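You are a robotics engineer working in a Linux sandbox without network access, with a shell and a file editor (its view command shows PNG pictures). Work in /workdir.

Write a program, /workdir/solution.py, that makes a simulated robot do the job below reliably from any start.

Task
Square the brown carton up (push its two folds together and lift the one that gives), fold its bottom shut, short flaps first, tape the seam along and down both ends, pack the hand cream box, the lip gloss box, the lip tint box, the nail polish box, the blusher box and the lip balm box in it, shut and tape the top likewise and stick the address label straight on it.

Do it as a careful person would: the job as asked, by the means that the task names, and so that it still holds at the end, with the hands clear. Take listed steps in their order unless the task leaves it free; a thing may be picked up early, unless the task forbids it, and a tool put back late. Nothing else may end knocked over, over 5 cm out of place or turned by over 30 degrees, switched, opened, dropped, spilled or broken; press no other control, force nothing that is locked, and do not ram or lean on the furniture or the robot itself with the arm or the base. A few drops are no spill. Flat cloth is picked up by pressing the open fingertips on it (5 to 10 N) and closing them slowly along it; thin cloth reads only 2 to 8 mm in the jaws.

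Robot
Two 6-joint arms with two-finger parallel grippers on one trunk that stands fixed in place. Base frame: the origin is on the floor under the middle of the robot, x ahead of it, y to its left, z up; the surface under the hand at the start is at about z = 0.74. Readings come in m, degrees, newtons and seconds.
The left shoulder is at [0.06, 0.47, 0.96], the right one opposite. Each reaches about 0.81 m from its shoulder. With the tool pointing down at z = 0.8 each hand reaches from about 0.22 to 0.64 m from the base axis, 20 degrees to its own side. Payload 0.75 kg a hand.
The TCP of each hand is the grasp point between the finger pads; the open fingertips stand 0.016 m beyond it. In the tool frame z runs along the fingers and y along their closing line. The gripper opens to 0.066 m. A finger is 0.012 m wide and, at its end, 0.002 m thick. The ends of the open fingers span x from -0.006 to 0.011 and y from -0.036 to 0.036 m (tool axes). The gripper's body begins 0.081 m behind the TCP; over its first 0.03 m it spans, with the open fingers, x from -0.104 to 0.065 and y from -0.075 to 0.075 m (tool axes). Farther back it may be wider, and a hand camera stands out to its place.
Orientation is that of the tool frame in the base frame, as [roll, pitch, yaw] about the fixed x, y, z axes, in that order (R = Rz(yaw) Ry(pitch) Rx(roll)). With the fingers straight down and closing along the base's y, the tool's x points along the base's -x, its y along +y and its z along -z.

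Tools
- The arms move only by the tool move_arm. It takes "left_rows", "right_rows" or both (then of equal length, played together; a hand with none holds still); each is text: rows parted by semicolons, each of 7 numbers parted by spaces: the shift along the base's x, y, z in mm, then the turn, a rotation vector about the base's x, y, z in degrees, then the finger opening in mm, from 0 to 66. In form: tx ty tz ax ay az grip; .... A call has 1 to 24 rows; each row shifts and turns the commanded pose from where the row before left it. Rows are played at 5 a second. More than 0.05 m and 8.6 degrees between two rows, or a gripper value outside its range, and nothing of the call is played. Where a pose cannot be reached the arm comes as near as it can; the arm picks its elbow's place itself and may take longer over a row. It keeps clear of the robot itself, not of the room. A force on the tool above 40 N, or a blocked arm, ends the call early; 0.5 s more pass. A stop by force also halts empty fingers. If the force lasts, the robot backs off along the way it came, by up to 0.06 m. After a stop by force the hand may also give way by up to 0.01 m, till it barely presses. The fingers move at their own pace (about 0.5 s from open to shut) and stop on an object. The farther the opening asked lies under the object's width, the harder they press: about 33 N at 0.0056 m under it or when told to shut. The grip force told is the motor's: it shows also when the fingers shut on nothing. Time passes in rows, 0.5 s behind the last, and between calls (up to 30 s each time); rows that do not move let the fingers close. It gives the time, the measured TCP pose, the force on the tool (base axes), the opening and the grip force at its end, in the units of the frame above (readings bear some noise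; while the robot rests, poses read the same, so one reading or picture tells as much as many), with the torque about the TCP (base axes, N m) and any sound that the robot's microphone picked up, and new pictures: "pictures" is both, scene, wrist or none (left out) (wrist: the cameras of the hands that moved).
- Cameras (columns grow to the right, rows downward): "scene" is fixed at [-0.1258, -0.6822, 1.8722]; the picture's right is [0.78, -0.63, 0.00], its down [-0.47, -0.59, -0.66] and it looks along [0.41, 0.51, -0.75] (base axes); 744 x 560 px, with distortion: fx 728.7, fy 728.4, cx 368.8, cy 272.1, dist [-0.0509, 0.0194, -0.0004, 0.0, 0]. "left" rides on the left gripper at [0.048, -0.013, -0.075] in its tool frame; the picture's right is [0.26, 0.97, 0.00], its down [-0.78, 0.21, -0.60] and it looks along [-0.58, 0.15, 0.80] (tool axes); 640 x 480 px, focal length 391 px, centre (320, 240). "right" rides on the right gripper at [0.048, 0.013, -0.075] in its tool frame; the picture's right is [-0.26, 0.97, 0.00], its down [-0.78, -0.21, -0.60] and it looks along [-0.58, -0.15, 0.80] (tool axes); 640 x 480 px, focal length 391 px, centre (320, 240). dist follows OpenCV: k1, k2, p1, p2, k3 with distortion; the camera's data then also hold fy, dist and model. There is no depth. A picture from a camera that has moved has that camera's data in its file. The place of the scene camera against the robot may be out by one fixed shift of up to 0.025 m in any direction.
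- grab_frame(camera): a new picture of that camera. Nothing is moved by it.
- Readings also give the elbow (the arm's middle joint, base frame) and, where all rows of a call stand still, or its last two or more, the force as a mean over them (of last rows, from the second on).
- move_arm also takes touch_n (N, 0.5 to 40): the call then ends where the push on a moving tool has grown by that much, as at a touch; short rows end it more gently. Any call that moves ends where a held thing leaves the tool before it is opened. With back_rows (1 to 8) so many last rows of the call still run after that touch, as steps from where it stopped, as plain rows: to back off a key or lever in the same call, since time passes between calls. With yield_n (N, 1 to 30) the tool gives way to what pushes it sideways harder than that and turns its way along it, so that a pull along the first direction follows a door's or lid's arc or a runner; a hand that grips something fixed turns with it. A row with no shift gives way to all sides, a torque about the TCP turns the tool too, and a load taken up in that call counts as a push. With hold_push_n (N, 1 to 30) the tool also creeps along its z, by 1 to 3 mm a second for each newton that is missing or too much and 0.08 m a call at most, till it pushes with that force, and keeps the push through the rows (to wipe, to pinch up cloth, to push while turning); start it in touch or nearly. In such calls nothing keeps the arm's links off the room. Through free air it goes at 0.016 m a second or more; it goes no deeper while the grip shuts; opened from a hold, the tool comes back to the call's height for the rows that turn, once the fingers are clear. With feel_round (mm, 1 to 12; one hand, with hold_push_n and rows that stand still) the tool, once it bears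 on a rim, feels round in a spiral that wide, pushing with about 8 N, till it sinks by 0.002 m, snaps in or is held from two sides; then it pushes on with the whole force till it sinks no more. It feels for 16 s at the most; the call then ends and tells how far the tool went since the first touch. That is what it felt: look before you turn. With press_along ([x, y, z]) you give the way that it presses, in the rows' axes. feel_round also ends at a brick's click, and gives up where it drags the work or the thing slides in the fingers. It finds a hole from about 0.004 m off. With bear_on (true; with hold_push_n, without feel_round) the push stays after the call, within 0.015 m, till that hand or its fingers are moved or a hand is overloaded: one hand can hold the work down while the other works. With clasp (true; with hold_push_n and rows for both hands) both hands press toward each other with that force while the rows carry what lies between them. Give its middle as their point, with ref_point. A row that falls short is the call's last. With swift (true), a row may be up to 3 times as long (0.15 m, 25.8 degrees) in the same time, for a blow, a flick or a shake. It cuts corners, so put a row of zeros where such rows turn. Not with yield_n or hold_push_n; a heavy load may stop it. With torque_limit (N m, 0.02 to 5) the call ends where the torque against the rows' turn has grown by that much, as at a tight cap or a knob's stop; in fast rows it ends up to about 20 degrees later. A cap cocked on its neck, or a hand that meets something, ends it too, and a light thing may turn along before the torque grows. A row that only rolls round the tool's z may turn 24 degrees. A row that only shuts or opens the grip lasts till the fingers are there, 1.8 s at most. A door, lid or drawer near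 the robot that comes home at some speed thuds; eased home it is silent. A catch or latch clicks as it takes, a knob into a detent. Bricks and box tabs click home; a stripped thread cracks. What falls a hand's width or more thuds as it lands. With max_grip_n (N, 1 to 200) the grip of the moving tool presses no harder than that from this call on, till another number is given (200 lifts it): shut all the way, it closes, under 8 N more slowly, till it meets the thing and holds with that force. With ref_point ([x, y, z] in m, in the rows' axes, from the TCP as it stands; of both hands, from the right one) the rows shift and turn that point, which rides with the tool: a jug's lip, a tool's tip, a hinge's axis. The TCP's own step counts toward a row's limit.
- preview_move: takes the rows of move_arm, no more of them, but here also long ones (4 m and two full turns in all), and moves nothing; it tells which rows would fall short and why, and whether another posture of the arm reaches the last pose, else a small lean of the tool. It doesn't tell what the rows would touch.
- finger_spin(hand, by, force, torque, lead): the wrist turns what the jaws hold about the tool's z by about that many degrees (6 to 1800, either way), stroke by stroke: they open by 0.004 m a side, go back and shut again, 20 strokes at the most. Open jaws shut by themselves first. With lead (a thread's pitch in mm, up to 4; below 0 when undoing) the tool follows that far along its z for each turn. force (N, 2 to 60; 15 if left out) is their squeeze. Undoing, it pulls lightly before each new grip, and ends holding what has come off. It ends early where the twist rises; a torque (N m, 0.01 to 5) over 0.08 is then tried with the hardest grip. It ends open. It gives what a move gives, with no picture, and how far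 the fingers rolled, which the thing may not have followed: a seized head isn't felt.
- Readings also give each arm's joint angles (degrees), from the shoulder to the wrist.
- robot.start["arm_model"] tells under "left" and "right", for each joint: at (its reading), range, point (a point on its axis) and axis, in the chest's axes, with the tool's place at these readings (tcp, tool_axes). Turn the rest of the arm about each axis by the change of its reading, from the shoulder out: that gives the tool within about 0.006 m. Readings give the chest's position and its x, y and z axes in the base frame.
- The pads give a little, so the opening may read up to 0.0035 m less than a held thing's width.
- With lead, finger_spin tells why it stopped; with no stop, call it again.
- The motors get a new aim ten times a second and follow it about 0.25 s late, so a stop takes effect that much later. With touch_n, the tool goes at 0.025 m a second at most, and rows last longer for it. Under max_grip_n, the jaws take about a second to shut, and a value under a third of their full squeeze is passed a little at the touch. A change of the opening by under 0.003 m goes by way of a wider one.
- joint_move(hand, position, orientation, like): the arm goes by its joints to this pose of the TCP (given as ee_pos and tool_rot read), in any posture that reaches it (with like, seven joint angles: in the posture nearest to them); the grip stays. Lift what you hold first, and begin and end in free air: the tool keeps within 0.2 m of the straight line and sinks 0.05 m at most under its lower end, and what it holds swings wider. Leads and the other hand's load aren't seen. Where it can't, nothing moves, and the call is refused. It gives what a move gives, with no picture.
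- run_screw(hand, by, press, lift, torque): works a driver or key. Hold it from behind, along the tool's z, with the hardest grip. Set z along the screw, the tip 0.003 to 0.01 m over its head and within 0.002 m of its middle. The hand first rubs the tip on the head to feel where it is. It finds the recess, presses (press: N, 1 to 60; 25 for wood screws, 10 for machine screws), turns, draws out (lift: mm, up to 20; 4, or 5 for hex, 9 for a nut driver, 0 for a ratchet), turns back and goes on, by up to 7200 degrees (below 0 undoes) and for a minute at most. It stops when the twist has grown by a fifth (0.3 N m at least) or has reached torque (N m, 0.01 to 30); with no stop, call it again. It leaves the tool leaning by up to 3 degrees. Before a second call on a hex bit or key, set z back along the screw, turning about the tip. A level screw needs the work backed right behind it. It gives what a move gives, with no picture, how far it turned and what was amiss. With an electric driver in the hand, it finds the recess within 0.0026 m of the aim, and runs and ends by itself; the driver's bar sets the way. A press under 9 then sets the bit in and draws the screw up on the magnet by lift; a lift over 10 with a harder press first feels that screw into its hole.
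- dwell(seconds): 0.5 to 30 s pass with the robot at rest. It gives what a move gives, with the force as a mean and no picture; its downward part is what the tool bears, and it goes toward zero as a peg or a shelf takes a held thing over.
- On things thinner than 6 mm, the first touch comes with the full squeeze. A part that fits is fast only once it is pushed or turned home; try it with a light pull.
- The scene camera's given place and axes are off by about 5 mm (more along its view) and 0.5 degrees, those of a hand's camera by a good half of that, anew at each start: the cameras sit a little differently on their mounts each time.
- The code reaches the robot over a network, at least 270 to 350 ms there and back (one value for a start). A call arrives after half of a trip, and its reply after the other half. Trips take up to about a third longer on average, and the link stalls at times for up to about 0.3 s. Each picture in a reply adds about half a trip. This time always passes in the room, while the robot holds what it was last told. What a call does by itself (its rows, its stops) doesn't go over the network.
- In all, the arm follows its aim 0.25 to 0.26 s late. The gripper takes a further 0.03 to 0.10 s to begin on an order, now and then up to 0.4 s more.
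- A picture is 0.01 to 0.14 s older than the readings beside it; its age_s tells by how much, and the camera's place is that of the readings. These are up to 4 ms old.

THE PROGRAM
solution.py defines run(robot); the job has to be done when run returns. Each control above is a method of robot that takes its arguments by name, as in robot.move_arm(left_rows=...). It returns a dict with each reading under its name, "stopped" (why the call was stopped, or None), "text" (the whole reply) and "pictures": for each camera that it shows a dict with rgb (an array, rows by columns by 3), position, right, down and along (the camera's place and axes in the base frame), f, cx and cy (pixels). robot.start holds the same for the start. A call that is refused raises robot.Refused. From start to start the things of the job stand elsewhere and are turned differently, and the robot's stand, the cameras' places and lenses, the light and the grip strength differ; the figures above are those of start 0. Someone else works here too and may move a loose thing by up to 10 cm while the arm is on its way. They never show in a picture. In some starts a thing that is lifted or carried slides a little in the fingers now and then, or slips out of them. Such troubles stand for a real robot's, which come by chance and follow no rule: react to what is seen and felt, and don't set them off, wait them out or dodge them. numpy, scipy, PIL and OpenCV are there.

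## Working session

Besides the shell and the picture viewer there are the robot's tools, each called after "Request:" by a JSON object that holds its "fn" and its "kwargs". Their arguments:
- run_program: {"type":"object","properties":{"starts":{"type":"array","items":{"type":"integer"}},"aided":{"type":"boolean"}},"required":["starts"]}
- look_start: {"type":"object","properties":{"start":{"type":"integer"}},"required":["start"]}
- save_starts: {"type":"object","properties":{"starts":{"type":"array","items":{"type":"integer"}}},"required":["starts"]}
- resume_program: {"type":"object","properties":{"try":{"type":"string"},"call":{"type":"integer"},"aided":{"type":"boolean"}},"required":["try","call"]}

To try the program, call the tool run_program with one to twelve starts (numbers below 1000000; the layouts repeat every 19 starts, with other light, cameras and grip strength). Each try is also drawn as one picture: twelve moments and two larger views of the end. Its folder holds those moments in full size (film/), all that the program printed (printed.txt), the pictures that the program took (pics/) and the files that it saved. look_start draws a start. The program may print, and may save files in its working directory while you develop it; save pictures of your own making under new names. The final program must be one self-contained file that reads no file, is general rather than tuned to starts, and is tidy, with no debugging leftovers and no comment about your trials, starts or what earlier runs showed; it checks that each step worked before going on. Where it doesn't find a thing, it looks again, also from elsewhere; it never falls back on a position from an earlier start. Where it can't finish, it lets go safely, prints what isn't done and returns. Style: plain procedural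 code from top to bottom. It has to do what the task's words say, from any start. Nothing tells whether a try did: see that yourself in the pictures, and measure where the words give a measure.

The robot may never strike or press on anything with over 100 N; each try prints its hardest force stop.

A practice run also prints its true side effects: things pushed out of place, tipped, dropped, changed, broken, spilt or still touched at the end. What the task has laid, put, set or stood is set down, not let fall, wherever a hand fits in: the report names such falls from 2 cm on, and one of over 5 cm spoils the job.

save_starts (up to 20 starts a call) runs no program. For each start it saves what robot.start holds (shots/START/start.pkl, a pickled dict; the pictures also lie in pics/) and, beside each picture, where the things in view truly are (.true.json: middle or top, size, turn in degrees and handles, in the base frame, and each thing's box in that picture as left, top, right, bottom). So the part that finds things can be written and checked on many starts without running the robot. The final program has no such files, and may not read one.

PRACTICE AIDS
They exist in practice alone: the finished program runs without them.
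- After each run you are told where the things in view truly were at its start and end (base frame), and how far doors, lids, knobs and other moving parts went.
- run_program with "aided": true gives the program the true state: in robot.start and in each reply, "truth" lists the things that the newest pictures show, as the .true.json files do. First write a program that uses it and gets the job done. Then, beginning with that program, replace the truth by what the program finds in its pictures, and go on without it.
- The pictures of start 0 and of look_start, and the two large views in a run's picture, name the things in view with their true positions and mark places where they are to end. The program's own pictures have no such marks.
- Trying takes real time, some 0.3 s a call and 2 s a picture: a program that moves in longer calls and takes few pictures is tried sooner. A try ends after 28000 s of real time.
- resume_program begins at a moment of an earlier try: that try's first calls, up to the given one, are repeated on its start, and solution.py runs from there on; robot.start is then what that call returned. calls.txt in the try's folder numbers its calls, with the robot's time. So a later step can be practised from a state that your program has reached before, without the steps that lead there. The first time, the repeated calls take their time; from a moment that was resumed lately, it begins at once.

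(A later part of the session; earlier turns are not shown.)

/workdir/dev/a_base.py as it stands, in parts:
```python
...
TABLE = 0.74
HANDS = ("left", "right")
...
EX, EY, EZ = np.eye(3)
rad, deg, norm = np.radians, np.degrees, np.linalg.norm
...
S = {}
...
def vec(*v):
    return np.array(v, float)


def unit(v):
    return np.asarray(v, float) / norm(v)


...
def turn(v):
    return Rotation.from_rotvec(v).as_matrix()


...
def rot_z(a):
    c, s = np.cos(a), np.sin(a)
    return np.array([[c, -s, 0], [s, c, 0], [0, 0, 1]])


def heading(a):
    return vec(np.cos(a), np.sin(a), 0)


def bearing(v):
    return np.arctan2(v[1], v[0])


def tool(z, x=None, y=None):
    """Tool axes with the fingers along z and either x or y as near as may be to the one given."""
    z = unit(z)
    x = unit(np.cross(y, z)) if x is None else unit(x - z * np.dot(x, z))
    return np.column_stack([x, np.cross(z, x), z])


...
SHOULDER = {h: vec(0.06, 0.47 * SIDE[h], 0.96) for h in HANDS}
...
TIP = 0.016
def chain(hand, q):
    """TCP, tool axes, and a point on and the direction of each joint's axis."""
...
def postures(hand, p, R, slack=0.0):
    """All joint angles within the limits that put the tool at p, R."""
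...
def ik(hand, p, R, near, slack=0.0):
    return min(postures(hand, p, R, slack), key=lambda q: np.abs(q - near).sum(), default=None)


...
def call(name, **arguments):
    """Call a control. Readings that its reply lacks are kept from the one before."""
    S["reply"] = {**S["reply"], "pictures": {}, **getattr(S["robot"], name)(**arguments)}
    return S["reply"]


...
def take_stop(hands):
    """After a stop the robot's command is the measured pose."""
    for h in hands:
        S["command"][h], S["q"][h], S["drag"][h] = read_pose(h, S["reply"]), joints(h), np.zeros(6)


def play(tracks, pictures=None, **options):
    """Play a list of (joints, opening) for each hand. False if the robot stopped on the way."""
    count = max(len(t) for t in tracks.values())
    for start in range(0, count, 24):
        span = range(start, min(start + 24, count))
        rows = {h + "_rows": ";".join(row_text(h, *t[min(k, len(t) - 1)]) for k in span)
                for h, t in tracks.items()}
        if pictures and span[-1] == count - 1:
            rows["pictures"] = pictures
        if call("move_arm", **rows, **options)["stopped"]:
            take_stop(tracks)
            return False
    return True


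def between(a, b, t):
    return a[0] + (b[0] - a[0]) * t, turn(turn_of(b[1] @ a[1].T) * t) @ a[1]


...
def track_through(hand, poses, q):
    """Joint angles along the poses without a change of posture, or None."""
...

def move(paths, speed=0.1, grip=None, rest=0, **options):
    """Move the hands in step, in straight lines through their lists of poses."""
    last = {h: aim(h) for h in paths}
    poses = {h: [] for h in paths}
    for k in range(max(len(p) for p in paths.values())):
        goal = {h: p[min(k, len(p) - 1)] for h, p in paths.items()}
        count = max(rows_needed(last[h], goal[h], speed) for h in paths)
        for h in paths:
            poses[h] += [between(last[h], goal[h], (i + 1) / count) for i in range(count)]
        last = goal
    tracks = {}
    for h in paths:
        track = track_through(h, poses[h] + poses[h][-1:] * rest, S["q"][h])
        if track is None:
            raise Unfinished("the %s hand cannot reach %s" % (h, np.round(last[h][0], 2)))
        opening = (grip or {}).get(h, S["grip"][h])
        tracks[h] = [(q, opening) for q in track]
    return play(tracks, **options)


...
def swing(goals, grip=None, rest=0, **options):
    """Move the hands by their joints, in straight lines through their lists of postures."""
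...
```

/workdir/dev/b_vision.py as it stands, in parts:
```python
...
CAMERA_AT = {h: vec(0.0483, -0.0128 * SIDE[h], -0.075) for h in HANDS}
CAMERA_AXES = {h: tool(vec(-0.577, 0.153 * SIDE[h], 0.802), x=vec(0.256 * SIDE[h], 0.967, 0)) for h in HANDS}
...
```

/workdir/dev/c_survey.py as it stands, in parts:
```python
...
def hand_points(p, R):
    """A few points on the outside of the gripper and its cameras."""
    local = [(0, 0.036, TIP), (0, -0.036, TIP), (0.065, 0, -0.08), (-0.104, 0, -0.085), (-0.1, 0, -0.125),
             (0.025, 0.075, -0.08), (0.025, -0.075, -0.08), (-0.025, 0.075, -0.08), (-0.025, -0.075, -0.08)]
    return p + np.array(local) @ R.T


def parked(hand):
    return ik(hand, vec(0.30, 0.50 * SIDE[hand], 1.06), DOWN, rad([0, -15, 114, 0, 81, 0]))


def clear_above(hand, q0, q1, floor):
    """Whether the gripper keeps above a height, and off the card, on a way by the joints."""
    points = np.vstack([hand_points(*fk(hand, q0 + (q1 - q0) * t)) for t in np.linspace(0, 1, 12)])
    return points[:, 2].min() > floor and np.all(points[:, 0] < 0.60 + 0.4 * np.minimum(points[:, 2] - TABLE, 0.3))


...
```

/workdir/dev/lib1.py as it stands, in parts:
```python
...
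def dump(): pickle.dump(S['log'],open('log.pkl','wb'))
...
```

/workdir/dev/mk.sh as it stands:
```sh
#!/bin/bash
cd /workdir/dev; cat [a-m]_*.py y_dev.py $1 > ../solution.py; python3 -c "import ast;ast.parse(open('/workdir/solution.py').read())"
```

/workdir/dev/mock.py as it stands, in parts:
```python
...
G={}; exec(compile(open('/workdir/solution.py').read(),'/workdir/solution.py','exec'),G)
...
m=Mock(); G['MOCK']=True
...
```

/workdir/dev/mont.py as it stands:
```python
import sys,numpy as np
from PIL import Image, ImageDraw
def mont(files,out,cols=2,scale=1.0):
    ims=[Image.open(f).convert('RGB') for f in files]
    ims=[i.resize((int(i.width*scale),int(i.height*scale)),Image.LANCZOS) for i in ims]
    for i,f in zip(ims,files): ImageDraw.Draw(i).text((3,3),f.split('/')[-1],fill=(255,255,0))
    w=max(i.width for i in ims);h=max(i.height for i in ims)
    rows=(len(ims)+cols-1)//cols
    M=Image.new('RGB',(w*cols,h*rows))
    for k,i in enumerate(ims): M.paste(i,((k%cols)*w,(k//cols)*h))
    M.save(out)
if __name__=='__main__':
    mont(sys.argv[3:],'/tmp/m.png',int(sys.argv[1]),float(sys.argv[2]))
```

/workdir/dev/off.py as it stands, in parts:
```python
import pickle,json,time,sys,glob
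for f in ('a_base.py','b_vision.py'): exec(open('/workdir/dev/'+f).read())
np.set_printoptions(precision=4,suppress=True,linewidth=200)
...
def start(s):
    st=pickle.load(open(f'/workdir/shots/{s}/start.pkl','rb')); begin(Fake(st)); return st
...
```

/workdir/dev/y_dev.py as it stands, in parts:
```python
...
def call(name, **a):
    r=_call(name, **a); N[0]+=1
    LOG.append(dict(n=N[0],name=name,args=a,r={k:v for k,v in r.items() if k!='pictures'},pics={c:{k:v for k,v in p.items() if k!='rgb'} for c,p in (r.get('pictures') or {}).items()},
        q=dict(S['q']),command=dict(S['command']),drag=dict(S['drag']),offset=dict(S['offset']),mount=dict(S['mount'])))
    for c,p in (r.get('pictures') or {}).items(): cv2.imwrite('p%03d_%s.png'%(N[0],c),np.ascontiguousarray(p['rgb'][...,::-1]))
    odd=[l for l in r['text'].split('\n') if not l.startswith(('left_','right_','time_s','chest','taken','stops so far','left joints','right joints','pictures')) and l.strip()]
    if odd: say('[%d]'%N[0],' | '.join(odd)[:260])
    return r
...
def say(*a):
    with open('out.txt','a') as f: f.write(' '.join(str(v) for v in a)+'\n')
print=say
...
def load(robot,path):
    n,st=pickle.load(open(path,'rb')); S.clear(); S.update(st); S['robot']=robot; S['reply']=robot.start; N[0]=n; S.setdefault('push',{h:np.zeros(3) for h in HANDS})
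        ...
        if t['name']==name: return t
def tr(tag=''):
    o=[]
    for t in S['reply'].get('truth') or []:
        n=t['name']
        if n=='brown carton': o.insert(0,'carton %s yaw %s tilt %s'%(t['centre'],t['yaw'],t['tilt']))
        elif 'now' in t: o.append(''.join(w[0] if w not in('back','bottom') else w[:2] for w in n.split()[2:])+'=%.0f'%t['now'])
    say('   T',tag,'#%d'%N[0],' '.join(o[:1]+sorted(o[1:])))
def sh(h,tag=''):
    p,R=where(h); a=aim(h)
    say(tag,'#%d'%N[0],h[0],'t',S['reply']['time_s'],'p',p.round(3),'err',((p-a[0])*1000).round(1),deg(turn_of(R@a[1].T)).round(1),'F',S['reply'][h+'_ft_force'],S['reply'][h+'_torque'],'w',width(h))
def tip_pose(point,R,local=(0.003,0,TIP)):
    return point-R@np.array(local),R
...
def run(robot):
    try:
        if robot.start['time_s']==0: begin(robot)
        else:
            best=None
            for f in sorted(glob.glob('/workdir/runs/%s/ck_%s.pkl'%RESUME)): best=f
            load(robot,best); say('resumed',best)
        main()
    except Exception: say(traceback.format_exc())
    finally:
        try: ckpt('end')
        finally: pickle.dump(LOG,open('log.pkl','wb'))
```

```bash
cd /workdir/runs/015_start11; cat out.txt; python3 ../../dev/mont.py 3 0.7 p0*.png
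```

```text
resumed /workdir/runs/014_start11/ck_half.pkl
 #35 l t 85.5 p [0.478 0.243 0.756] err [ 0.3 -0.9  1.6] [ 0.2 -0.3 -0.1] F [2.0, 2.1, 2.9] [0.16, -0.09, 0.02] w 0.066
 #35 r t 85.5 p [ 0.47  -0.02   0.889] err [-2.8  4.   4.4] [ 0.4 -0.5  0.1] F [-9.4, -11.6, 6.7] [0.02, -0.18, -0.07] w 0.0662
   T  #35 lw=81 babof=0 baw=99 fbof=0 ftf=0 lbof=0 ltf=0 rbof=-0
 #36 l t 87.3 p [0.478 0.248 0.756] err [-0.  -5.3  1.5] [-0.4 -0.2 -0.8] F [9.3, -5.3, -2.5] [-0.01, -0.09, -0.1] w 0.066
 #36 r t 87.3 p [ 0.471 -0.017  0.889] err [-2.1  4.1  3.9] [ 0.4 -1.   0.9] F [-9.7, -9.6, 9.9] [0.25, -0.52, -0.36] w 0.0659
   T  #36 lw=81 babof=0 batf=0 baw=99 ftf=0 lbof=0 ltf=0 rbof=-0
 #37 r t 90.3 p [ 0.471 -0.017  0.889] err [-2.1  4.4  3.9] [ 0.4 -1.   1. ] F [-8.6, -7.6, 9.6] [0.25, -0.43, -0.29] w 0.0659
   T  #37 rbof=-0 babof=0 batf=0 baw=99 lbof=0 ltf=0 lw=81
 #38 r t 92.0 p [0.471 0.003 0.891] err [-2.4  2.6  2.7] [ 0.1 -0.9  0.7] F [-7.0, -7.9, 9.8] [-0.01, 0.04, 0.24] w 0.0659
   T  #38 rbof=-0 babof=0 batf=0 baw=91 lbof=0 ltf=0 lw=89
 #39 r t 93.9 p [0.471 0.026 0.885] err [-2.6  1.2 -3.6] [-0.4 -0.7  1. ] F [-8.4, -8.6, 2.1] [0.09, -0.17, -0.21] w 0.066
   T  #39 rbof=-0 babof=0 batf=0 baw=81 lbof=0 ltf=0 lw=99
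 #40 r t 95.7 p [0.466 0.049 0.87 ] err [ -8.2   0.6 -13.5] [-1.3  0.7  1.1] F [-14.0, -13.0, 1.3] [0.17, -0.16, -0.25] w 0.066
   T  #40 rbof=-0 babof=0 batf=0 baw=115 lbof=0 ltf=1 lw=65
CKPT over call 42 t 95.7
 #43 r t 98.7 p [0.472 0.067 0.866] err [-2.1 -3.5 -8.2] [-1.   0.3  0.2] F [-10.6, -13.3, 3.7] [-0.19, 0.07, 0.19] w 0.066
   T  #43 carton [0.465, 0.178, 0.784] yaw -91.0 tilt 25 babof=0 batf=0 baw=119 fbof=0 lbof=0 rbof=-0 rtf=0 rw=61
 #44 r t 100.5 p [0.481 0.082 0.856] err [ 6.6 -9.9 -6.3] [-0.8 -0.  -0.7] F [-16.3, -19.1, 4.3] [0.25, -0.15, -0.19] w 0.066
   T  #44 carton [0.471, 0.183, 0.781] yaw -92.0 tilt 24 babof=0 batf=0 baw=98 fbof=0 lbof=0 rbof=-0 rtf=0 rw=82
 #45 r t 102.6 p [0.484 0.1   0.839] err [  9.2 -10.3  -7.6] [-1.   0.2 -0.8] F [-16.7, -21.9, 4.7] [0.28, -0.12, -0.24] w 0.066
   T  #45 carton [0.475, 0.207, 0.773] yaw -92.0 tilt 18 babof=0 batf=0 baw=96 fbof=0 lbof=0 rbof=-0 rtf=0 rw=84
   T right off #48 baw=139 babof=0 batf=0 lbof=0 ltf=1 lw=41 rtf=-0 rw=41
   T later #49 baw=139 babof=0 batf=0 lbof=0 ltf=1 lw=41 rtf=-0 rw=41
CKPT end call 49 t 114.2
```

```bash
cd /workdir/dev
python3 - <<'E'
s=open('y_dev.py').read()
s=s.replace("mount=dict(S['mount'])))","mount=dict(S['mount']),S=pickle.dumps({k:v for k,v in S.items() if k not in('robot','reply')})))")
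s=s.replace("""            best=None
            for f in sorted(glob.glob('/workdir/runs/%s/ck_%s.pkl'%RESUME)): best=f
            load(robot,best); say('resumed',best)""","""            d=glob.glob('/workdir/runs/%s*'%RESUME[0])[0]
            if isinstance(RESUME[1],str): load(robot,d+'/ck_%s.pkl'%RESUME[1])
            else:
                e=[e for e in pickle.load(open(d+'/log.pkl','rb')) if e['n']==RESUME[1]][0]
                S.clear(); S.update(pickle.loads(e['S'])); S['robot']=robot; S['reply']={**e['r'],**robot.start}; N[0]=e['n']
                if e['r']['stopped']: take_stop(HANDS)""")
s=s.replace("""def tr(tag=''):
    o=[]
    for t in S['reply'].get('truth') or []:""","""SEEN={}
def tr(tag=''):
    o=[]
    for t in S['reply'].get('truth') or []:""")
open('y_dev.py','w').write(s)
E
cat > x9.py <<'E'
RESUME=('014_start11','half')
def main():
    x,y,yaw=S['flat']; X=heading(yaw); Y=heading(yaw+np.pi/2); o=vec(x+0.002,y-0.002,TABLE)-0.022*X
    S['o']=o
    def L(a,z,t=21):
        t=rad(t); return tip_pose(o+X*a+EZ*z,tool(X*np.sin(t)-EZ*np.cos(t),x=X),(0.008,0,TIP))
    def Rr(a,z,t=20):
        t=rad(t); return tip_pose(o+X*a+EZ*z,tool(-X*np.sin(t)-EZ*np.cos(t),x=-X),(0.008,0,TIP))
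    def arc(a,t=20,r=0.14):
        a=rad(a); return Rr(0.1+r*np.cos(a),0.003+r*np.sin(a),t)
    S['push']={'left':3*X,'right':-4*X-5*EZ}
    move({'left':[L(-0.100,0.004,28)],'right':[arc(75,42)]},0.03,pictures='scene')
    S['push']={'left':0*X,'right':-3.5*X-12*EZ}
    move({'left':[L(-0.110,0.004,28)],'right':[arc(76,42)]},0.02)
    move({'left':[L(-0.12,0.06,28),L(-0.22,0.16,10)]},0.1)
    S['push']['right']=-2.5*X-12*EZ
    move({'right':[arc(86,45)]},0.03,pictures='both'); sh('right');tr()
    RF=tool(Y*np.cos(rad(12))+0.25*X-EZ*np.sin(rad(12)),x=-EZ)
    def F(a,b,z=0.07): return tip_pose(o+X*a+Y*b+EZ*z,RF)
    q=ik('left',*F(-0.14,-0.11,0.2),S['q']['left']); say(deg(q).round())
    swing({'left':[q]},grip={'left':0.0})
    move({'left':[F(-0.135,-0.105)]},0.08,pictures='both'); sh('left'); tr()
    def fl(a,r): a=rad(a); return F(-0.1+r*np.sin(a)-0.005*np.cos(a),-0.0445-r*np.cos(a)-0.005*np.sin(a))
    move({'left':[fl(0,0.06),fl(15,0.06),fl(30,0.058)]},0.04); sh('left'); tr()
    move({'left':[fl(45,0.056),fl(60,0.054)]},0.04,pictures='both'); sh('left'); tr()
    move({'left':[fl(75,0.052),fl(90,0.05)]},0.04); sh('left'); tr()
    move({'left':[fl(75,0.052),fl(60,0.06),fl(40,0.1)]},0.05,pictures='both'); tr('released')
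    move({'left':[fl(15,0.1),fl(10,0.06),fl(30,0.058),fl(60,0.054),fl(90,0.05),fl(105,0.047)]},0.05); sh('left'); tr()
    move({'left':[fl(120,0.045)]},0.04); sh('left'); tr()
    move({'left':[fl(140,0.042)]},0.04,pictures='both'); sh('left'); tr()
    move({'left':[fl(120,0.045),fl(90,0.05),fl(60,0.06),fl(40,0.1)]},0.05,pictures='both'); tr('released')
E
./mk.sh x9.py
```

```text
(no output)
```

Request:
{"fn": "resume_program", "kwargs": {"try": "014_start11", "call": 34, "aided": true}}

```text
start 11: the program ran to its end; ended at 98 s after 5 calls; force stops 0; side effects: pc carton right is still touched; picture: runs/016_start11/film.png
truly, at the start (base frame, m): brown carton middle [0.466, 0.104, 0.742], turned -91.0 degrees; hand cream box middle [0.587, 0.385, 0.762], turned -92.0 degrees; brown carton inside top [0.424, 0.105, 0.813], turned -91.0 degrees; lip gloss box middle [0.589, 0.46, 0.758], turned -92.0 degrees; lip tint box middle [0.445, 0.313, 0.759], turned -92.0 degrees; nail polish box middle [0.585, 0.31, 0.762], turned -92.0 degrees; blusher box middle [0.447, 0.388, 0.757], turned -92.0 degrees; lip balm box middle [0.449, 0.463, 0.758], turned -92.0 degrees; address label middle [0.441, -0.398, 0.82], turned -84.0 degrees; brown carton back bottom flap middle [0.379, -0.034, 0.751], turned to 0.0 degrees (shut 90.0, open 0.0); brown carton front bottom flap middle [0.382, 0.106, 0.742], turned to 0.0 degrees (shut 90.0, open 0.0); brown carton right bottom flap middle [0.382, -0.064, 0.744], turned to -0.0 degrees (shut 90.0, open 0.0); brown carton left bottom flap middle [0.387, 0.136, 0.748], turned to 0.0 degrees (shut 90.0, open 0.0); brown carton back wall middle [0.463, -0.036, 0.751], turned to 178.0 degrees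 (shut 90.0, open 0.0); brown carton right wall middle [0.462, -0.067, 0.744], turned to 2.0 degrees (shut 90.0, open 0.0); brown carton left wall middle [0.467, 0.134, 0.748], turned to 2.0 degrees (shut 90.0, open 0.0)
truly, at the end (base frame, m): brown carton middle [0.468, 0.12, 0.742], turned -91.0 degrees; hand cream box middle [0.587, 0.385, 0.762], turned -92.0 degrees; lip gloss box middle [0.589, 0.46, 0.758], turned -92.0 degrees; lip tint box middle [0.445, 0.313, 0.759], turned -92.0 degrees; blusher box middle [0.447, 0.388, 0.757], turned -92.0 degrees; lip balm box middle [0.449, 0.463, 0.758], turned -92.0 degrees; address label middle [0.441, -0.398, 0.82], turned -84.0 degrees; brown carton right wall middle [0.466, 0.019, 0.814], turned to 90.7 degrees (shut 90.0, open 0.0); brown carton right bottom flap middle [0.386, 0.021, 0.814], turned to -0.0 degrees (shut 90.0, open 0.0); brown carton right top flap middle [0.546, 0.017, 0.813], turned to 0.0 degrees (shut 90.0, open 0.0); brown carton back wall middle [0.468, 0.122, 0.885], turned to 89.3 degrees (shut 90.0, open 0.0); brown carton back bottom flap middle [0.384, 0.124, 0.885], turned to 0.0 degrees (shut 90.0, open 0.0); brown carton left bottom flap middle [0.39, 0.224, 0.814], turned to 0.0 degrees (shut 90.0, open 0.0); brown carton back top flap middle [0.552, 0.12, 0.885], turned to 0.0 degrees (shut 90.0, open 0.0); brown carton left wall middle [0.47, 0.223, 0.814], turned to 90.7 degrees (shut 90.0, open 0.0); brown carton front bottom flap middle [0.384, 0.122, 0.742], turned to 0.0 degrees (shut 90.0, open 0.0)
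truly, parts that move: brown carton back bottom flap turns from 90 (shut) to 0 (open) degrees: 0 at the start, 0 to 0 on the way, 0 at the end; brown carton front bottom flap turns from 90 (shut) to 0 (open) degrees: 0 at the start, 0 to 0 on the way, 0 at the end; brown carton right bottom flap turns from 90 (shut) to 0 (open) degrees: -0 at the start, -0 to -0 on the way, -0 at the end; brown carton left bottom flap turns from 90 (shut) to 0 (open) degrees: 0 at the start, 0 to 0 on the way, 0 at the end; brown carton back wall turns from 90 (shut) to 0 (open) degrees: 178 at the start, 89.3 to 178 on the way, 89.3 at the end; brown carton right wall turns from 90 (shut) to 0 (open) degrees: 2 at the start, 2 to 90.7 on the way, 90.7 at the end; brown carton left wall turns from 90 (shut) to 0 (open) degrees: 2 at the start, 2 to 90.7 on the way, 90.7 at the end; brown carton left top flap turns from 90 (shut) to 0 (open) degrees: 0 at the start, 0 to 0 on the way, 0 at the end
```

```bash
cd /workdir/runs/016_start11; cat out.txt; python3 ../../dev/mont.py 4 0.6 p04*.png p05*.png
```

```text
 #38 r t 91.9 p [0.471 0.005 0.891] err [-2.2  2.9  2.6] [ 0.  -1.1  1.3] F [-6.3, -7.2, 11.1] [0.0, -0.19, 0.15] w 0.066
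   T  #38 carton [0.468, 0.12, 0.742] yaw -91.0 tilt 0 babof=0 batf=0 baw=90 ltf=0 lw=90 rbof=-0 rtf=0 rw=90
[ -54.   -1.  157.  136.   60. -163.]
Traceback (most recent call last):
  File "solution.py", line 744, in run
    main()
    ~~~~^^
  File "solution.py", line 770, in main
    move({'left':[F(-0.135,-0.105)]},0.08,pictures='both'); sh('left'); tr()
    ~~~~^^^^^^^^^^^^^^^^^^^^^^^^^^^^^^^^^^^^^^^^^^^^^^^^^^
  File "solution.py", line 244, in move
    raise Unfinished("the %s hand cannot reach %s" % (h, np.round(last[h][0], 2)))
<run_path>.Unfinished: the left hand cannot reach [0.36 0.27 0.82]

CKPT end call 39 t 97.8Traceback (most recent call last):
  File "/workdir/runs/016_start11/../../dev/mont.py", line 13, in <module>
    mont(sys.argv[3:],'/tmp/m.png',int(sys.argv[1]),float(sys.argv[2]))
    ~~~~^^^^^^^^^^^^^^^^^^^^^^^^^^^^^^^^^^^^^^^^^^^^^^^^^^^^^^^^^^^^^^^
  File "/workdir/runs/016_start11/../../dev/mont.py", line 4, in mont
    ims=[Image.open(f).convert('RGB') for f in files]
         ~~~~~~~~~~^^^
    fp = builtins.open(filename, "rb")
FileNotFoundError: [Errno 2] No such file or directory: 'p04*.png'
```

View /tmp/m.png

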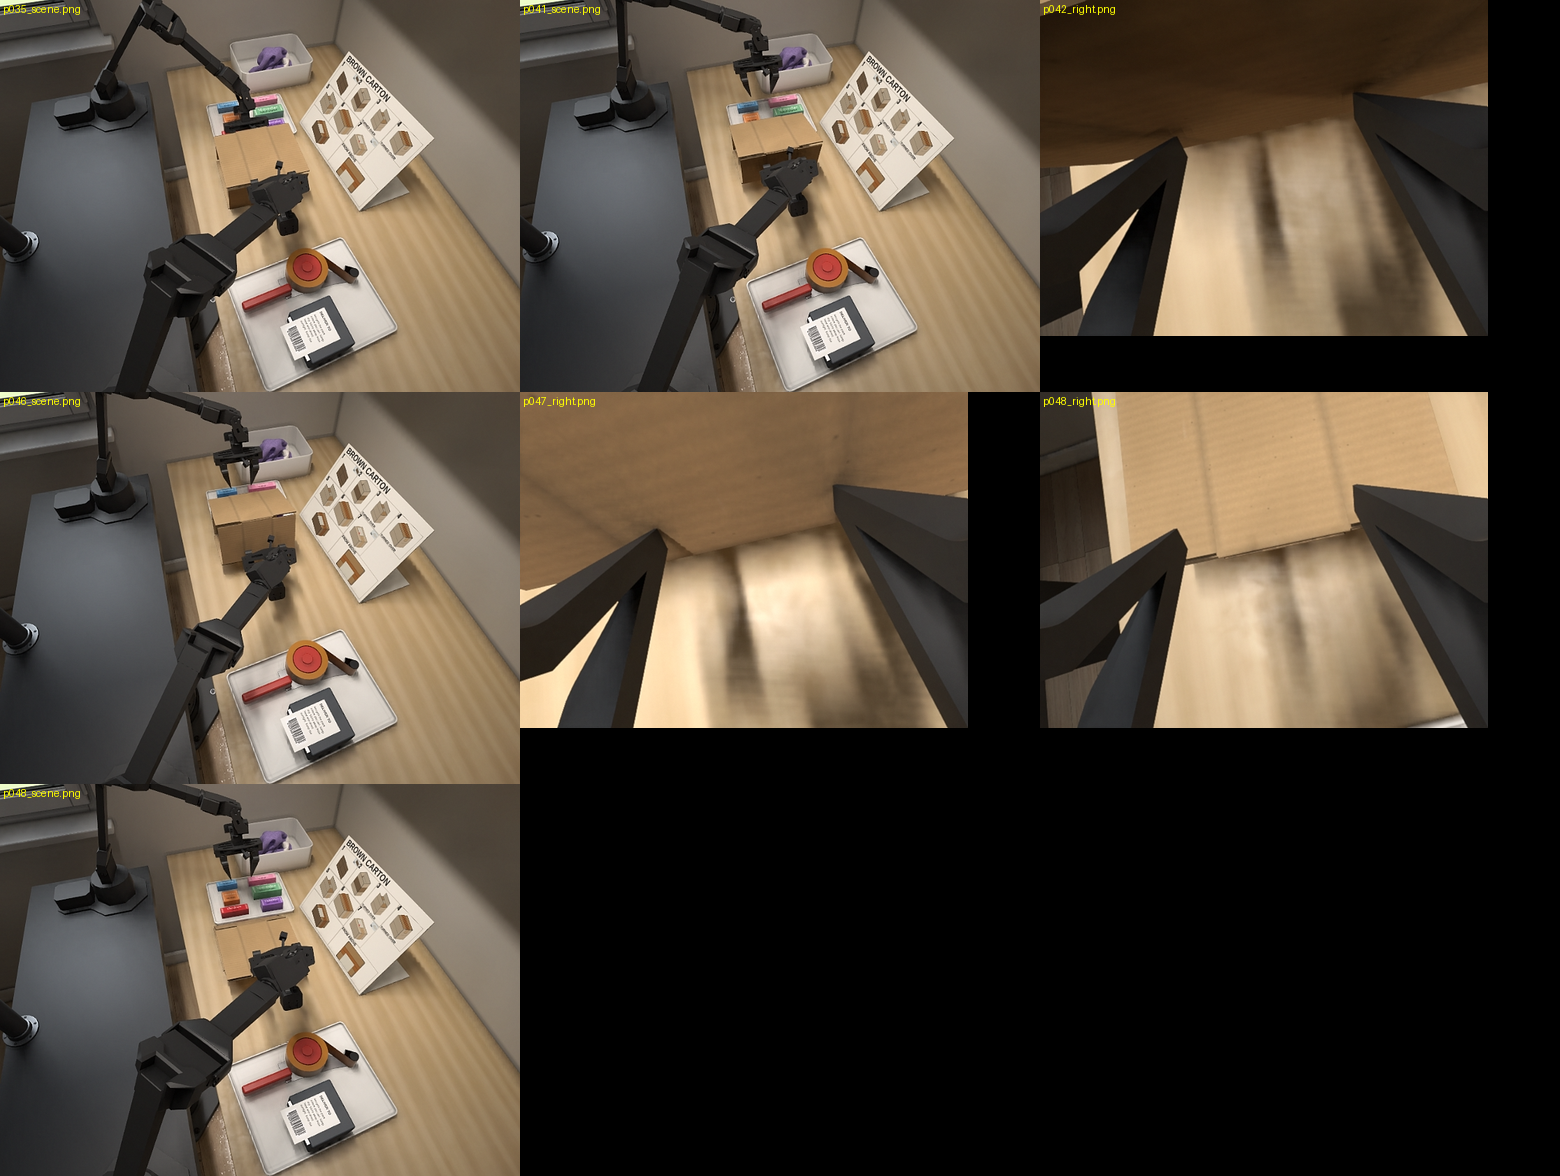

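```bash
cd /workdir/dev; python3 - <<'E'
s=open('a_base.py').read()
s=s.replace('''def move(paths,''','''def posture_for(hand, poses):
    """The posture at the first pose from which all of them are reached most easily, or None."""
    fine = [poses[0]] + [between(a, b, t) for a, b in zip(poses, poses[1:]) for t in (0.25, 0.5, 0.75, 1)]
    best = (np.inf, None)
    for q in postures(hand, *poses[0]):
        track = track_through(hand, fine, q)
        if track is not None:
            cost = np.abs(np.array(track)[:, 3]).max() + 0.3 * np.abs(np.array(track)[:, 5]).max()
            best = min(best, (cost, q), key=lambda item: item[0])
    return best[1]


def move(paths,''')
open('a_base.py','w').write(s)
E
cat mock.py
cat > x9.py <<'E'
RESUME=('016_start11',38)
def main():
    x,y,yaw=S['flat']; X=heading(yaw); Y=heading(yaw+np.pi/2); o=S['o']
    RF=tool(Y*np.cos(rad(12))+0.35*X-EZ*np.sin(rad(12)),x=-EZ)
    def F(a,b,z=0.07): return tip_pose(o+X*a+Y*b+EZ*z,RF)
    def fl(a,r): a=rad(a); return F(-0.1+r*np.sin(a)-0.005*np.cos(a),-0.0445-r*np.cos(a)-0.005*np.sin(a))
    q=posture_for('left',[F(-0.14,-0.11,0.2),F(-0.135,-0.105),fl(90,0.05),fl(140,0.04)]); say(deg(q).round())
    swing({'left':[q]},grip={'left':0.0})
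    move({'left':[F(-0.135,-0.105)]},0.08,pictures='both'); sh('left'); tr()
    move({'left':[fl(0,0.06),fl(15,0.06),fl(30,0.058)]},0.04); sh('left'); tr()
    move({'left':[fl(45,0.056),fl(60,0.054)]},0.04,pictures='both'); sh('left'); tr()
    move({'left':[fl(75,0.052),fl(90,0.05)]},0.04); sh('left'); tr()
    move({'left':[fl(75,0.052),fl(60,0.06),fl(40,0.1)]},0.05,pictures='both'); tr('released')
    move({'left':[fl(15,0.1),fl(10,0.06),fl(30,0.058),fl(60,0.054),fl(90,0.05),fl(105,0.047)]},0.05); sh('left'); tr()
    move({'left':[fl(120,0.045)]},0.04); sh('left'); tr()
    move({'left':[fl(140,0.042)]},0.04,pictures='both'); sh('left'); tr()
    move({'left':[fl(120,0.045),fl(90,0.05),fl(60,0.06),fl(40,0.1)]},0.05,pictures='both'); tr('released')
E
./mk.sh x9.py
```

```text
"""kinematic mock: python3 mock.py <start> [ckpt.pkl]  runs ../solution.py in /tmp/mock"""
import sys,os,pickle,json,numpy as np,runpy,shutil
from scipy.spatial.transform import Rotation as Rot
os.makedirs('/tmp/mock',exist_ok=True); os.chdir('/tmp/mock')
if os.path.exists('out.txt'): os.remove('out.txt')
G={}; exec(compile(open('/workdir/solution.py').read(),'/workdir/solution.py','exec'),G)
st=pickle.load(open(f'/workdir/shots/{sys.argv[1]}/start.pkl','rb'))
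class Refused(Exception): pass
class Mock:
    Refused=Refused
    def __init__(s):
        s.start=st; s.cmd={h:G['read_pose'](h,st) for h in G['HANDS']}; s.q={h:G['read_joints'](h,st) for h in G['HANDS']}; s.t=0; s.w={h:0.066 for h in s.q}
        s.truth=json.load(open(f'/workdir/shots/{sys.argv[1]}/pics/000_scene.true.json'))['things']; s.trace=[]
    def rep(s,pics=()):
        r={'stopped':None,'text':'','time_s':round(s.t,1),'truth':s.truth,'pictures':{c:st['pictures'][c] for c in pics}}
        for h in s.q:
            q=s.q[h]+G['sag'](h,s.q[h])-G['FRICTION']*G['S']['drag'][h]; p,R=G['fk'](h,q)
            r[h+'_ee_pos']=list(p); r[h+'_tool_rot']=list(Rot.from_matrix(R).as_euler('xyz',degrees=True)); r[h+'_joint angles']=list(np.insert(np.degrees(q*G['JOINT_SIGN'][h]),2,0))
            r[h+'_width']=s.w[h]; r[h+'_ft_force']=[0,0,0]; r[h+'_torque']=[0,0,0]; r[h+'_grip_force']=0
        return r
    def move_arm(s,pictures=None,**a):
        hs=[h for h in s.q if h+'_rows' in a]; rows={h:[np.array(x.split(),float) for x in a[h+'_rows'].split(';')] for h in hs}
        assert len({len(v) for v in rows.values()})==1 and len(rows[hs[0]])<=24
        for k in range(len(rows[hs[0]])):
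            for h in hs:
                v=rows[h][k]; assert 0<=v[6]<=66.001
                p,R=s.cmd[h]; s.cmd[h]=(p+v[:3]/1000,Rot.from_rotvec(v[3:6],degrees=True).as_matrix()@R); s.w[h]=v[6]/1000
                q=G['ik'](h,*s.cmd[h],s.q[h],slack=0.1)
                if q is None: G['say']('MOCK unreachable',h,s.cmd[h][0])
                else: s.q[h]=q
            s.t+=0.2; s.trace.append((G['N'][0]+1,dict(s.q),dict(s.w)))
        s.t+=0.9
        return s.rep({None:(),'scene':('scene',),'wrist':hs,'both':hs+['scene']}[pictures])
    def joint_move(s,hand,position,orientation,like):
        s.cmd[hand]=(np.array(position),Rot.from_euler('xyz',orientation,degrees=True).as_matrix()); s.q[hand]=G['ik'](hand,*s.cmd[hand],np.radians(np.delete(like,2))*G['JOINT_SIGN'][hand],slack=0.1); s.t+=2.5
        return s.rep()
    def grab_frame(s,camera): return {'text':'','stopped':None,'pictures':{camera:st['pictures'][camera]},'truth':s.truth}
    def dwell(s,seconds): s.t+=seconds; return s.rep()
m=Mock(); G['MOCK']=True
if len(sys.argv)>2:
    n,ck=pickle.load(open(sys.argv[2],'rb')); m.cmd=dict(ck['command']); m.q={h:G['ik'](h,*m.cmd[h],ck['q'][h],slack=0.2) for h in m.q}; m.t=1
    G['S'].update(ck); m.start=m.rep()
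else:
    t=[t for t in m.truth if t['name']=='brown carton'][0]; pl=np.array([*t['centre'][:2],np.radians(t['yaw'])])
    G['calibrate']=lambda shots,place:({},pl,[])
    G['search_flat']=lambda *a:(pl,100)
G['run'](m); print(open('out.txt').read())
```

```bash
cd /workdir/dev; python3 - <<'E'
s=open('mock.py').read()
s=s.replace("st=pickle.load(open(f'/workdir/shots/{sys.argv[1]}/start.pkl','rb'))","""import glob
RES=G.get('RESUME') if len(sys.argv)<2 else None
if RES:
    d=glob.glob('/workdir/runs/%s*'%RES[0])[0]; sys.argv.append(str(int(d.split('start')[-1])%19))
st=pickle.load(open(f'/workdir/shots/{sys.argv[1]}/start.pkl','rb'))""")
s=s.replace("""if len(sys.argv)>2:
    n,ck=pickle.load(open(sys.argv[2],'rb')); m.cmd""","""if RES:
    if isinstance(RES[1],str): ck=pickle.load(open(d+'/ck_%s.pkl'%RES[1],'rb'))[1]
    else:
        e=[e for e in pickle.load(open(d+'/log.pkl','rb')) if e['n']==RES[1]][0]; ck=pickle.loads(e['S']); m.truth=e['r'].get('truth') or m.truth
    m.w=dict(ck['grip']); m.cmd""")
s=s.replace("G['run'](m); print(open('out.txt').read())","""G['run'](m); pickle.dump(m.trace,open('trace.pkl','wb'))
print(''.join(l for l in open('out.txt') if not l.startswith(('   T',' #'))))""")
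open('mock.py','w').write(s)
E
python3 mock.py
```

```text
[-48.  -2. 159. -32. -59.  12.]
CKPT end call 48 t 29.0
```

Request:
{"fn": "resume_program", "kwargs": {"try": "016_start11", "call": 38, "aided": true}}

```text
start 11: the program ran to its end; ended at 117 s after 10 calls; force stops 0; side effects: pc carton right is still touched; picture: runs/017_start11/film.png
truly, at the start (base frame, m): brown carton middle [0.466, 0.104, 0.742], turned -91.0 degrees; hand cream box middle [0.587, 0.385, 0.762], turned -92.0 degrees; brown carton inside top [0.424, 0.105, 0.813], turned -91.0 degrees; lip gloss box middle [0.589, 0.46, 0.758], turned -92.0 degrees; lip tint box middle [0.445, 0.313, 0.759], turned -92.0 degrees; nail polish box middle [0.585, 0.31, 0.762], turned -92.0 degrees; blusher box middle [0.447, 0.388, 0.757], turned -92.0 degrees; lip balm box middle [0.449, 0.463, 0.758], turned -92.0 degrees; address label middle [0.441, -0.398, 0.82], turned -84.0 degrees; brown carton back bottom flap middle [0.379, -0.034, 0.751], turned to 0.0 degrees (shut 90.0, open 0.0); brown carton front bottom flap middle [0.382, 0.106, 0.742], turned to 0.0 degrees (shut 90.0, open 0.0); brown carton right bottom flap middle [0.382, -0.064, 0.744], turned to -0.0 degrees (shut 90.0, open 0.0); brown carton left bottom flap middle [0.387, 0.136, 0.748], turned to 0.0 degrees (shut 90.0, open 0.0); brown carton back wall middle [0.463, -0.036, 0.751], turned to 178.0 degrees (shut 90.0, open 0.0); brown carton right wall middle [0.462, -0.067, 0.744], turned to 2.0 degrees (shut 90.0, open 0.0); brown carton left wall middle [0.467, 0.134, 0.748], turned to 2.0 degrees (shut 90.0, open 0.0)
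truly, at the end (base frame, m): brown carton middle [0.515, 0.138, 0.743], turned -90.0 degrees; hand cream box middle [0.587, 0.385, 0.762], turned -92.0 degrees; brown carton inside top [0.473, 0.138, 0.815], turned -90.0 degrees; lip gloss box middle [0.589, 0.46, 0.758], turned -92.0 degrees; lip tint box middle [0.445, 0.313, 0.759], turned -92.0 degrees; nail polish box middle [0.585, 0.31, 0.762], turned -92.0 degrees; blusher box middle [0.447, 0.388, 0.757], turned -92.0 degrees; lip balm box middle [0.449, 0.463, 0.758], turned -92.0 degrees; address label middle [0.441, -0.398, 0.82], turned -84.0 degrees; brown carton right bottom flap middle [0.435, 0.029, 0.815], turned to 1.5 degrees (shut 90.0, open 0.0); brown carton right wall middle [0.515, 0.028, 0.814], turned to 83.5 degrees (shut 90.0, open 0.0); brown carton left bottom flap middle [0.444, 0.21, 0.813], turned to 39.0 degrees (shut 90.0, open 0.0); brown carton back bottom flap middle [0.433, 0.122, 0.886], turned to 0.0 degrees (shut 90.0, open 0.0); brown carton back wall middle [0.516, 0.122, 0.885], turned to 96.5 degrees (shut 90.0, open 0.0); brown carton front bottom flap middle [0.431, 0.138, 0.742], turned to -1.8 degrees (shut 90.0, open 0.0); brown carton right top flap middle [0.595, 0.028, 0.813], turned to 0.0 degrees (shut 90.0, open 0.0)
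truly, parts that move: brown carton back bottom flap turns from 90 (shut) to 0 (open) degrees: 0 at the start, 0 to 0 on the way, 0 at the end; brown carton front bottom flap turns from 90 (shut) to 0 (open) degrees: 0 at the start, -1.8 to 0.1 on the way, -1.8 at the end; brown carton right bottom flap turns from 90 (shut) to 0 (open) degrees: -0 at the start, -0 to 1.5 on the way, 1.5 at the end; brown carton left bottom flap turns from 90 (shut) to 0 (open) degrees: 0 at the start, 0 to 56.1 on the way, 39 at the end; brown carton back wall turns from 90 (shut) to 0 (open) degrees: 178 at the start, 88.9 to 178 on the way, 96.5 at the end; brown carton right wall turns from 90 (shut) to 0 (open) degrees: 2 at the start, 2 to 91.1 on the way, 83.5 at the end; brown carton left wall turns from 90 (shut) to 0 (open) degrees: 2 at the start, 2 to 91.1 on the way, 86.1 at the end; brown carton left top flap turns from 90 (shut) to 0 (open) degrees: 0 at the start, 0 to 0 on the way, 0 at the end
```

```bash
cd /workdir/runs/017_start11; cat out.txt; python3 ../../dev/mont.py 4 0.6 p04*.png
```

```text
[-48.  -2. 159. -32. -59.  12.]
 #40 l t 100.5 p [0.358 0.271 0.816] err [-0.7 -0.1  0.1] [ 0.2  0.4 -0.3] F [0.2, 0.6, 6.4] [0.07, 0.22, -0.06] w 0.0
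   T  #40 carton [0.465, 0.121, 0.742] yaw -90.0 tilt 0 babof=0 baw=89 lbof=0 lw=91 rbof=-0 rtf=0 rw=91
 #41 l t 103.3 p [0.368 0.221 0.813] err [ 2.   9.7 -3.5] [0.8 0.6 1.6] F [-4.0, 9.9, -3.7] [-0.09, -0.23, -0.11] w 0.0
   T  #41 carton [0.465, 0.121, 0.742] yaw -90.0 tilt 0 babof=0 fbof=0 lbof=21 lw=91 rbof=-0 rtf=0 rw=91
 #42 l t 105.0 p [0.387 0.199 0.813] err [ 0.8  7.3 -2.8] [0.5 0.7 1.4] F [-5.4, 6.6, -5.5] [-0.04, -0.21, 0.12] w 0.0
   T  #42 carton [0.468, 0.12, 0.742] yaw -91.0 tilt 0 babof=0 baw=89 fbof=0 lbof=56 lw=91 rbof=-0 rtf=0 rw=91
 #43 l t 107.1 p [0.413 0.188 0.815] err [ 0.3  2.2 -1.3] [0.4 0.2 0.4] F [-4.1, 3.9, 3.1] [-0.09, -0.25, 0.06] w 0.0
   T  #43 carton [0.51, 0.129, 0.742] yaw -90.0 tilt 0 babof=0 batf=0 baw=94 fbof=-1 lbof=52 lw=86 rbof=1 rtf=0 rw=86
   T released #44 carton [0.515, 0.138, 0.742] yaw -90.0 tilt 1 babof=0 baw=96 fbof=-2 lbof=40 rbof=2 rtf=0 rw=84
[45] left hand out of reach, approached as far as the arm can: row 5 (row 5: the arm would meet the robot's body; short by 0.009 m and 0.0 degrees)
 #45 l t 112.0 p [0.325 0.209 0.818] err [-100.5   20.6    2.3] [-0.3 -0.2 -0.2] F [2.2, -4.3, 4.2] [0.08, 0.2, 0.04] w 0.0
   T  #45 carton [0.515, 0.138, 0.742] yaw -90.0 tilt 1 babof=0 baw=96 fbof=-2 lbof=39 rbof=2 rtf=0 rw=84
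[46] the left wrist leant on something, up to 5 N
 #46 l t 113.3 p [0.334 0.214 0.818] err [-102.1   20.2    1.7] [-0.3  0.1 -0.2] F [1.2, -3.8, 4.4] [0.05, 0.2, 0.08] w 0.0
   T  #46 carton [0.515, 0.138, 0.742] yaw -90.0 tilt 1 babof=0 baw=96 fbof=-2 lbof=39 rbof=2 rtf=0 rw=84
 #47 l t 114.5 p [0.345 0.223 0.818] err [-102.    19.5    1.9] [-0.3  0.1 -0.2] F [0.9, -4.0, 3.7] [0.12, 0.23, 0.09] w 0.0
   T  #47 carton [0.515, 0.138, 0.742] yaw -90.0 tilt 1 babof=0 baw=96 fbof=-2 lbof=39 rbof=2 rtf=0 rw=84
[48] left hand out of reach, approached as far as the arm can: row 4 (row 4: the arm would meet the robot's body; short by 0.005 m and 0.0 degrees) | the left wrist leant on something, up to 9 N
   T released #48 carton [0.515, 0.138, 0.743] yaw -90.0 tilt 1 babof=0 baw=96 fbof=-2 lbof=39 rbof=2 rtf=0 rw=84
CKPT end call 48 t 116.6
```

View /tmp/m.png

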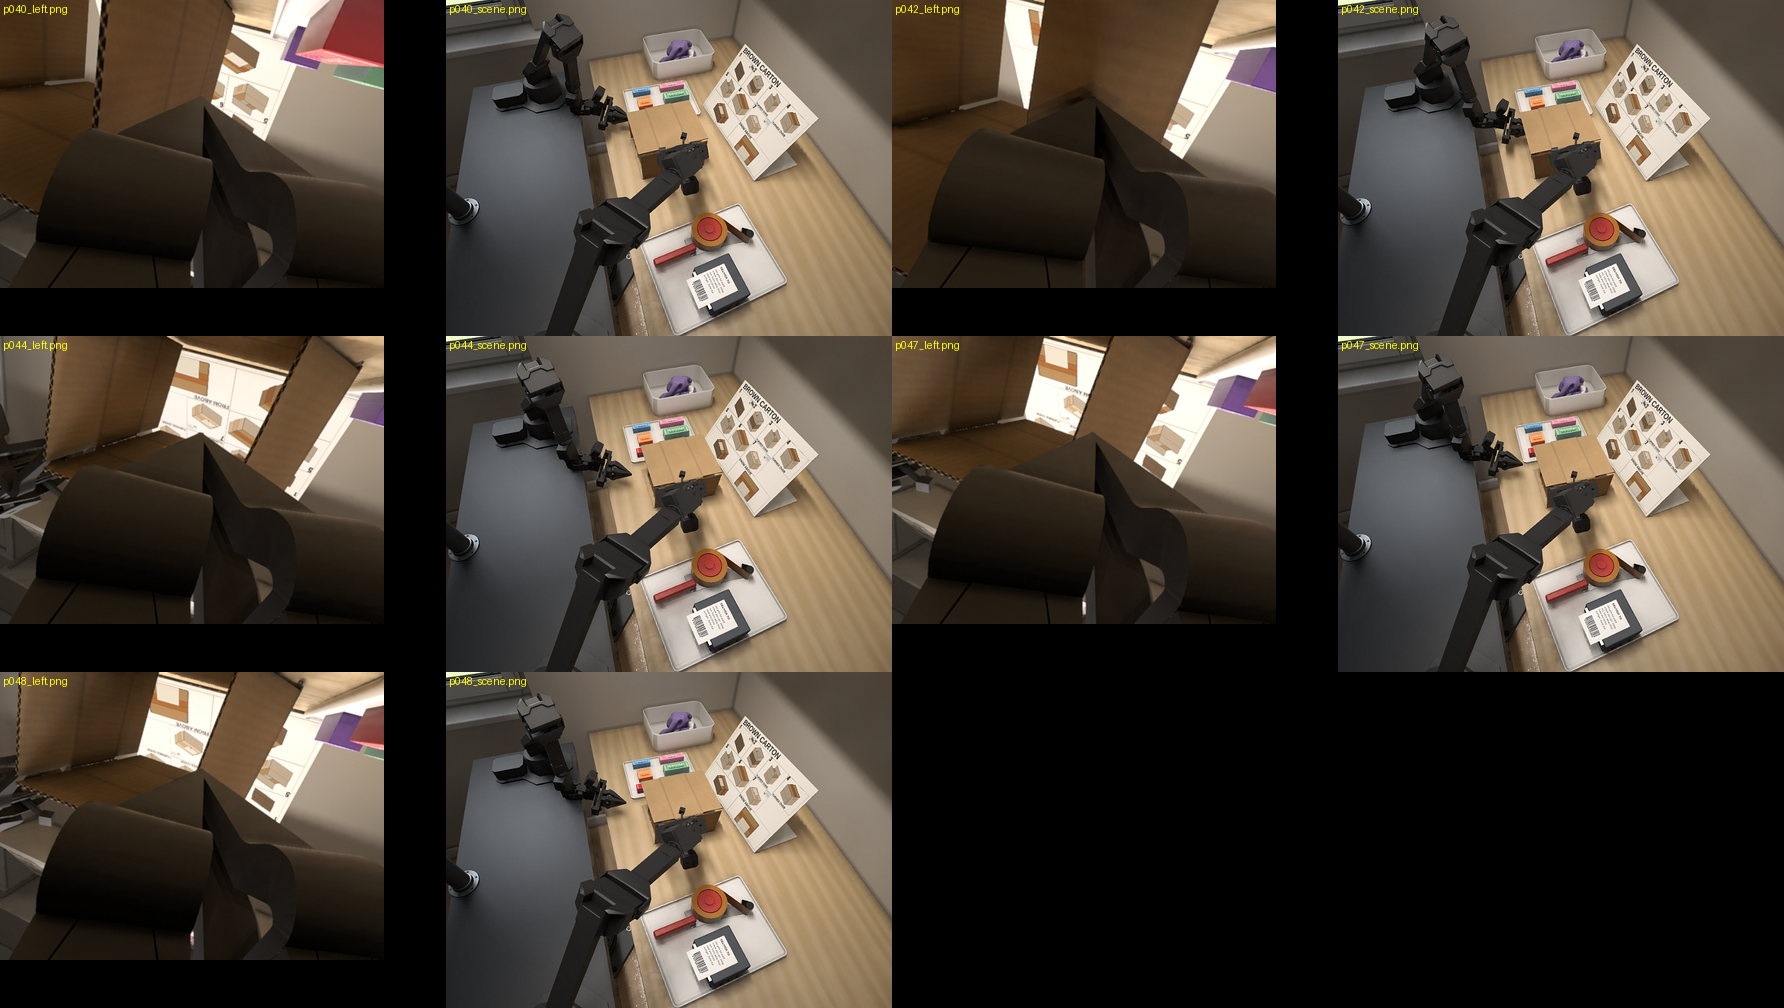

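```bash
cd /workdir/dev
python3 - <<'E'
s=open('a_base.py').read()
s=s.replace('''        if call("move_arm", **rows, **options)["stopped"]:''','''        reply = call("move_arm", **rows, **options)
        if reply["stopped"] or "out of reach" in reply["text"]:''')
open('a_base.py','w').write(s)
E
cat > x10.py <<'E'
RESUME=('007_start11','cal')
def look(h,eye,tgt,floor=0.835):
    best=None
    for roll in range(-180,180,15):
        Rc=tool(unit(tgt-eye),y=heading(bearing(eye-SHOULDER[h]))+0.5*EZ)@rot_z(rad(roll)); R=Rc@turn(-0.15*EX)@CAMERA_AXES[h].T
        p=eye-R@CAMERA_AT[h]
        for q in postures(h,p,R):
            if hand_points(p,R)[:,2].min()>floor and clear_above(h,S['q'][h],q,floor-0.01) and chain(h,q)[2][3][2]>0.9:
                c=np.abs(q-S['q'][h]).sum()+2*abs(q[3])
                if best is None or c<best[0]: best=(c,q)
    if best is None: say('no view',eye); return
    swing({h:[best[1]]},rest=2,pictures='wrist')
def main():
    g=vec(0.466,-0.253,0.775)
    for e,t in (((0.0,0,0.27),(0,0,0)),((0.115,0.0,0.16),(0.115,0,0)),((-0.06,0,0.17),(-0.06,0,0)),((0.09,-0.11,0.14),(0.10,0,0)),((0.02,-0.17,0.16),(0.02,0,0)),((0.07,0.10,0.15),(0.11,0,0)),((-0.07,0.12,0.16),(0.0,0,0))):
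        look('right',g+e,g+t)
    swing({'right':[parked('right')]})
    look('left',g+(0.10,0.17,0.13),g+(0.11,0,0))
    look('left',g+(-0.02,0.22,0.13),g+(0.0,0,0))
E
./mk.sh x10.py; python3 mock.py
```

```text
no view [ 0.581 -0.253  0.935]
no view [ 0.556 -0.363  0.915]
no view [ 0.566 -0.083  0.905]
CKPT end call 23 t 26.8
```

```bash
cd /workdir/dev; sed -i 's/((0.115,0.0,0.16),(0.115,0,0))/((0.10,0.0,0.19),(0.115,0,0))/; s/((0.09,-0.11,0.14),(0.10,0,0))/((0.09,-0.13,0.18),(0.10,0,0))/; s/g+(0.10,0.17,0.13)/g+(0.06,0.21,0.15)/' x10.py; ./mk.sh x10.py; python3 mock.py
```

```text
CKPT end call 27 t 39.4
```

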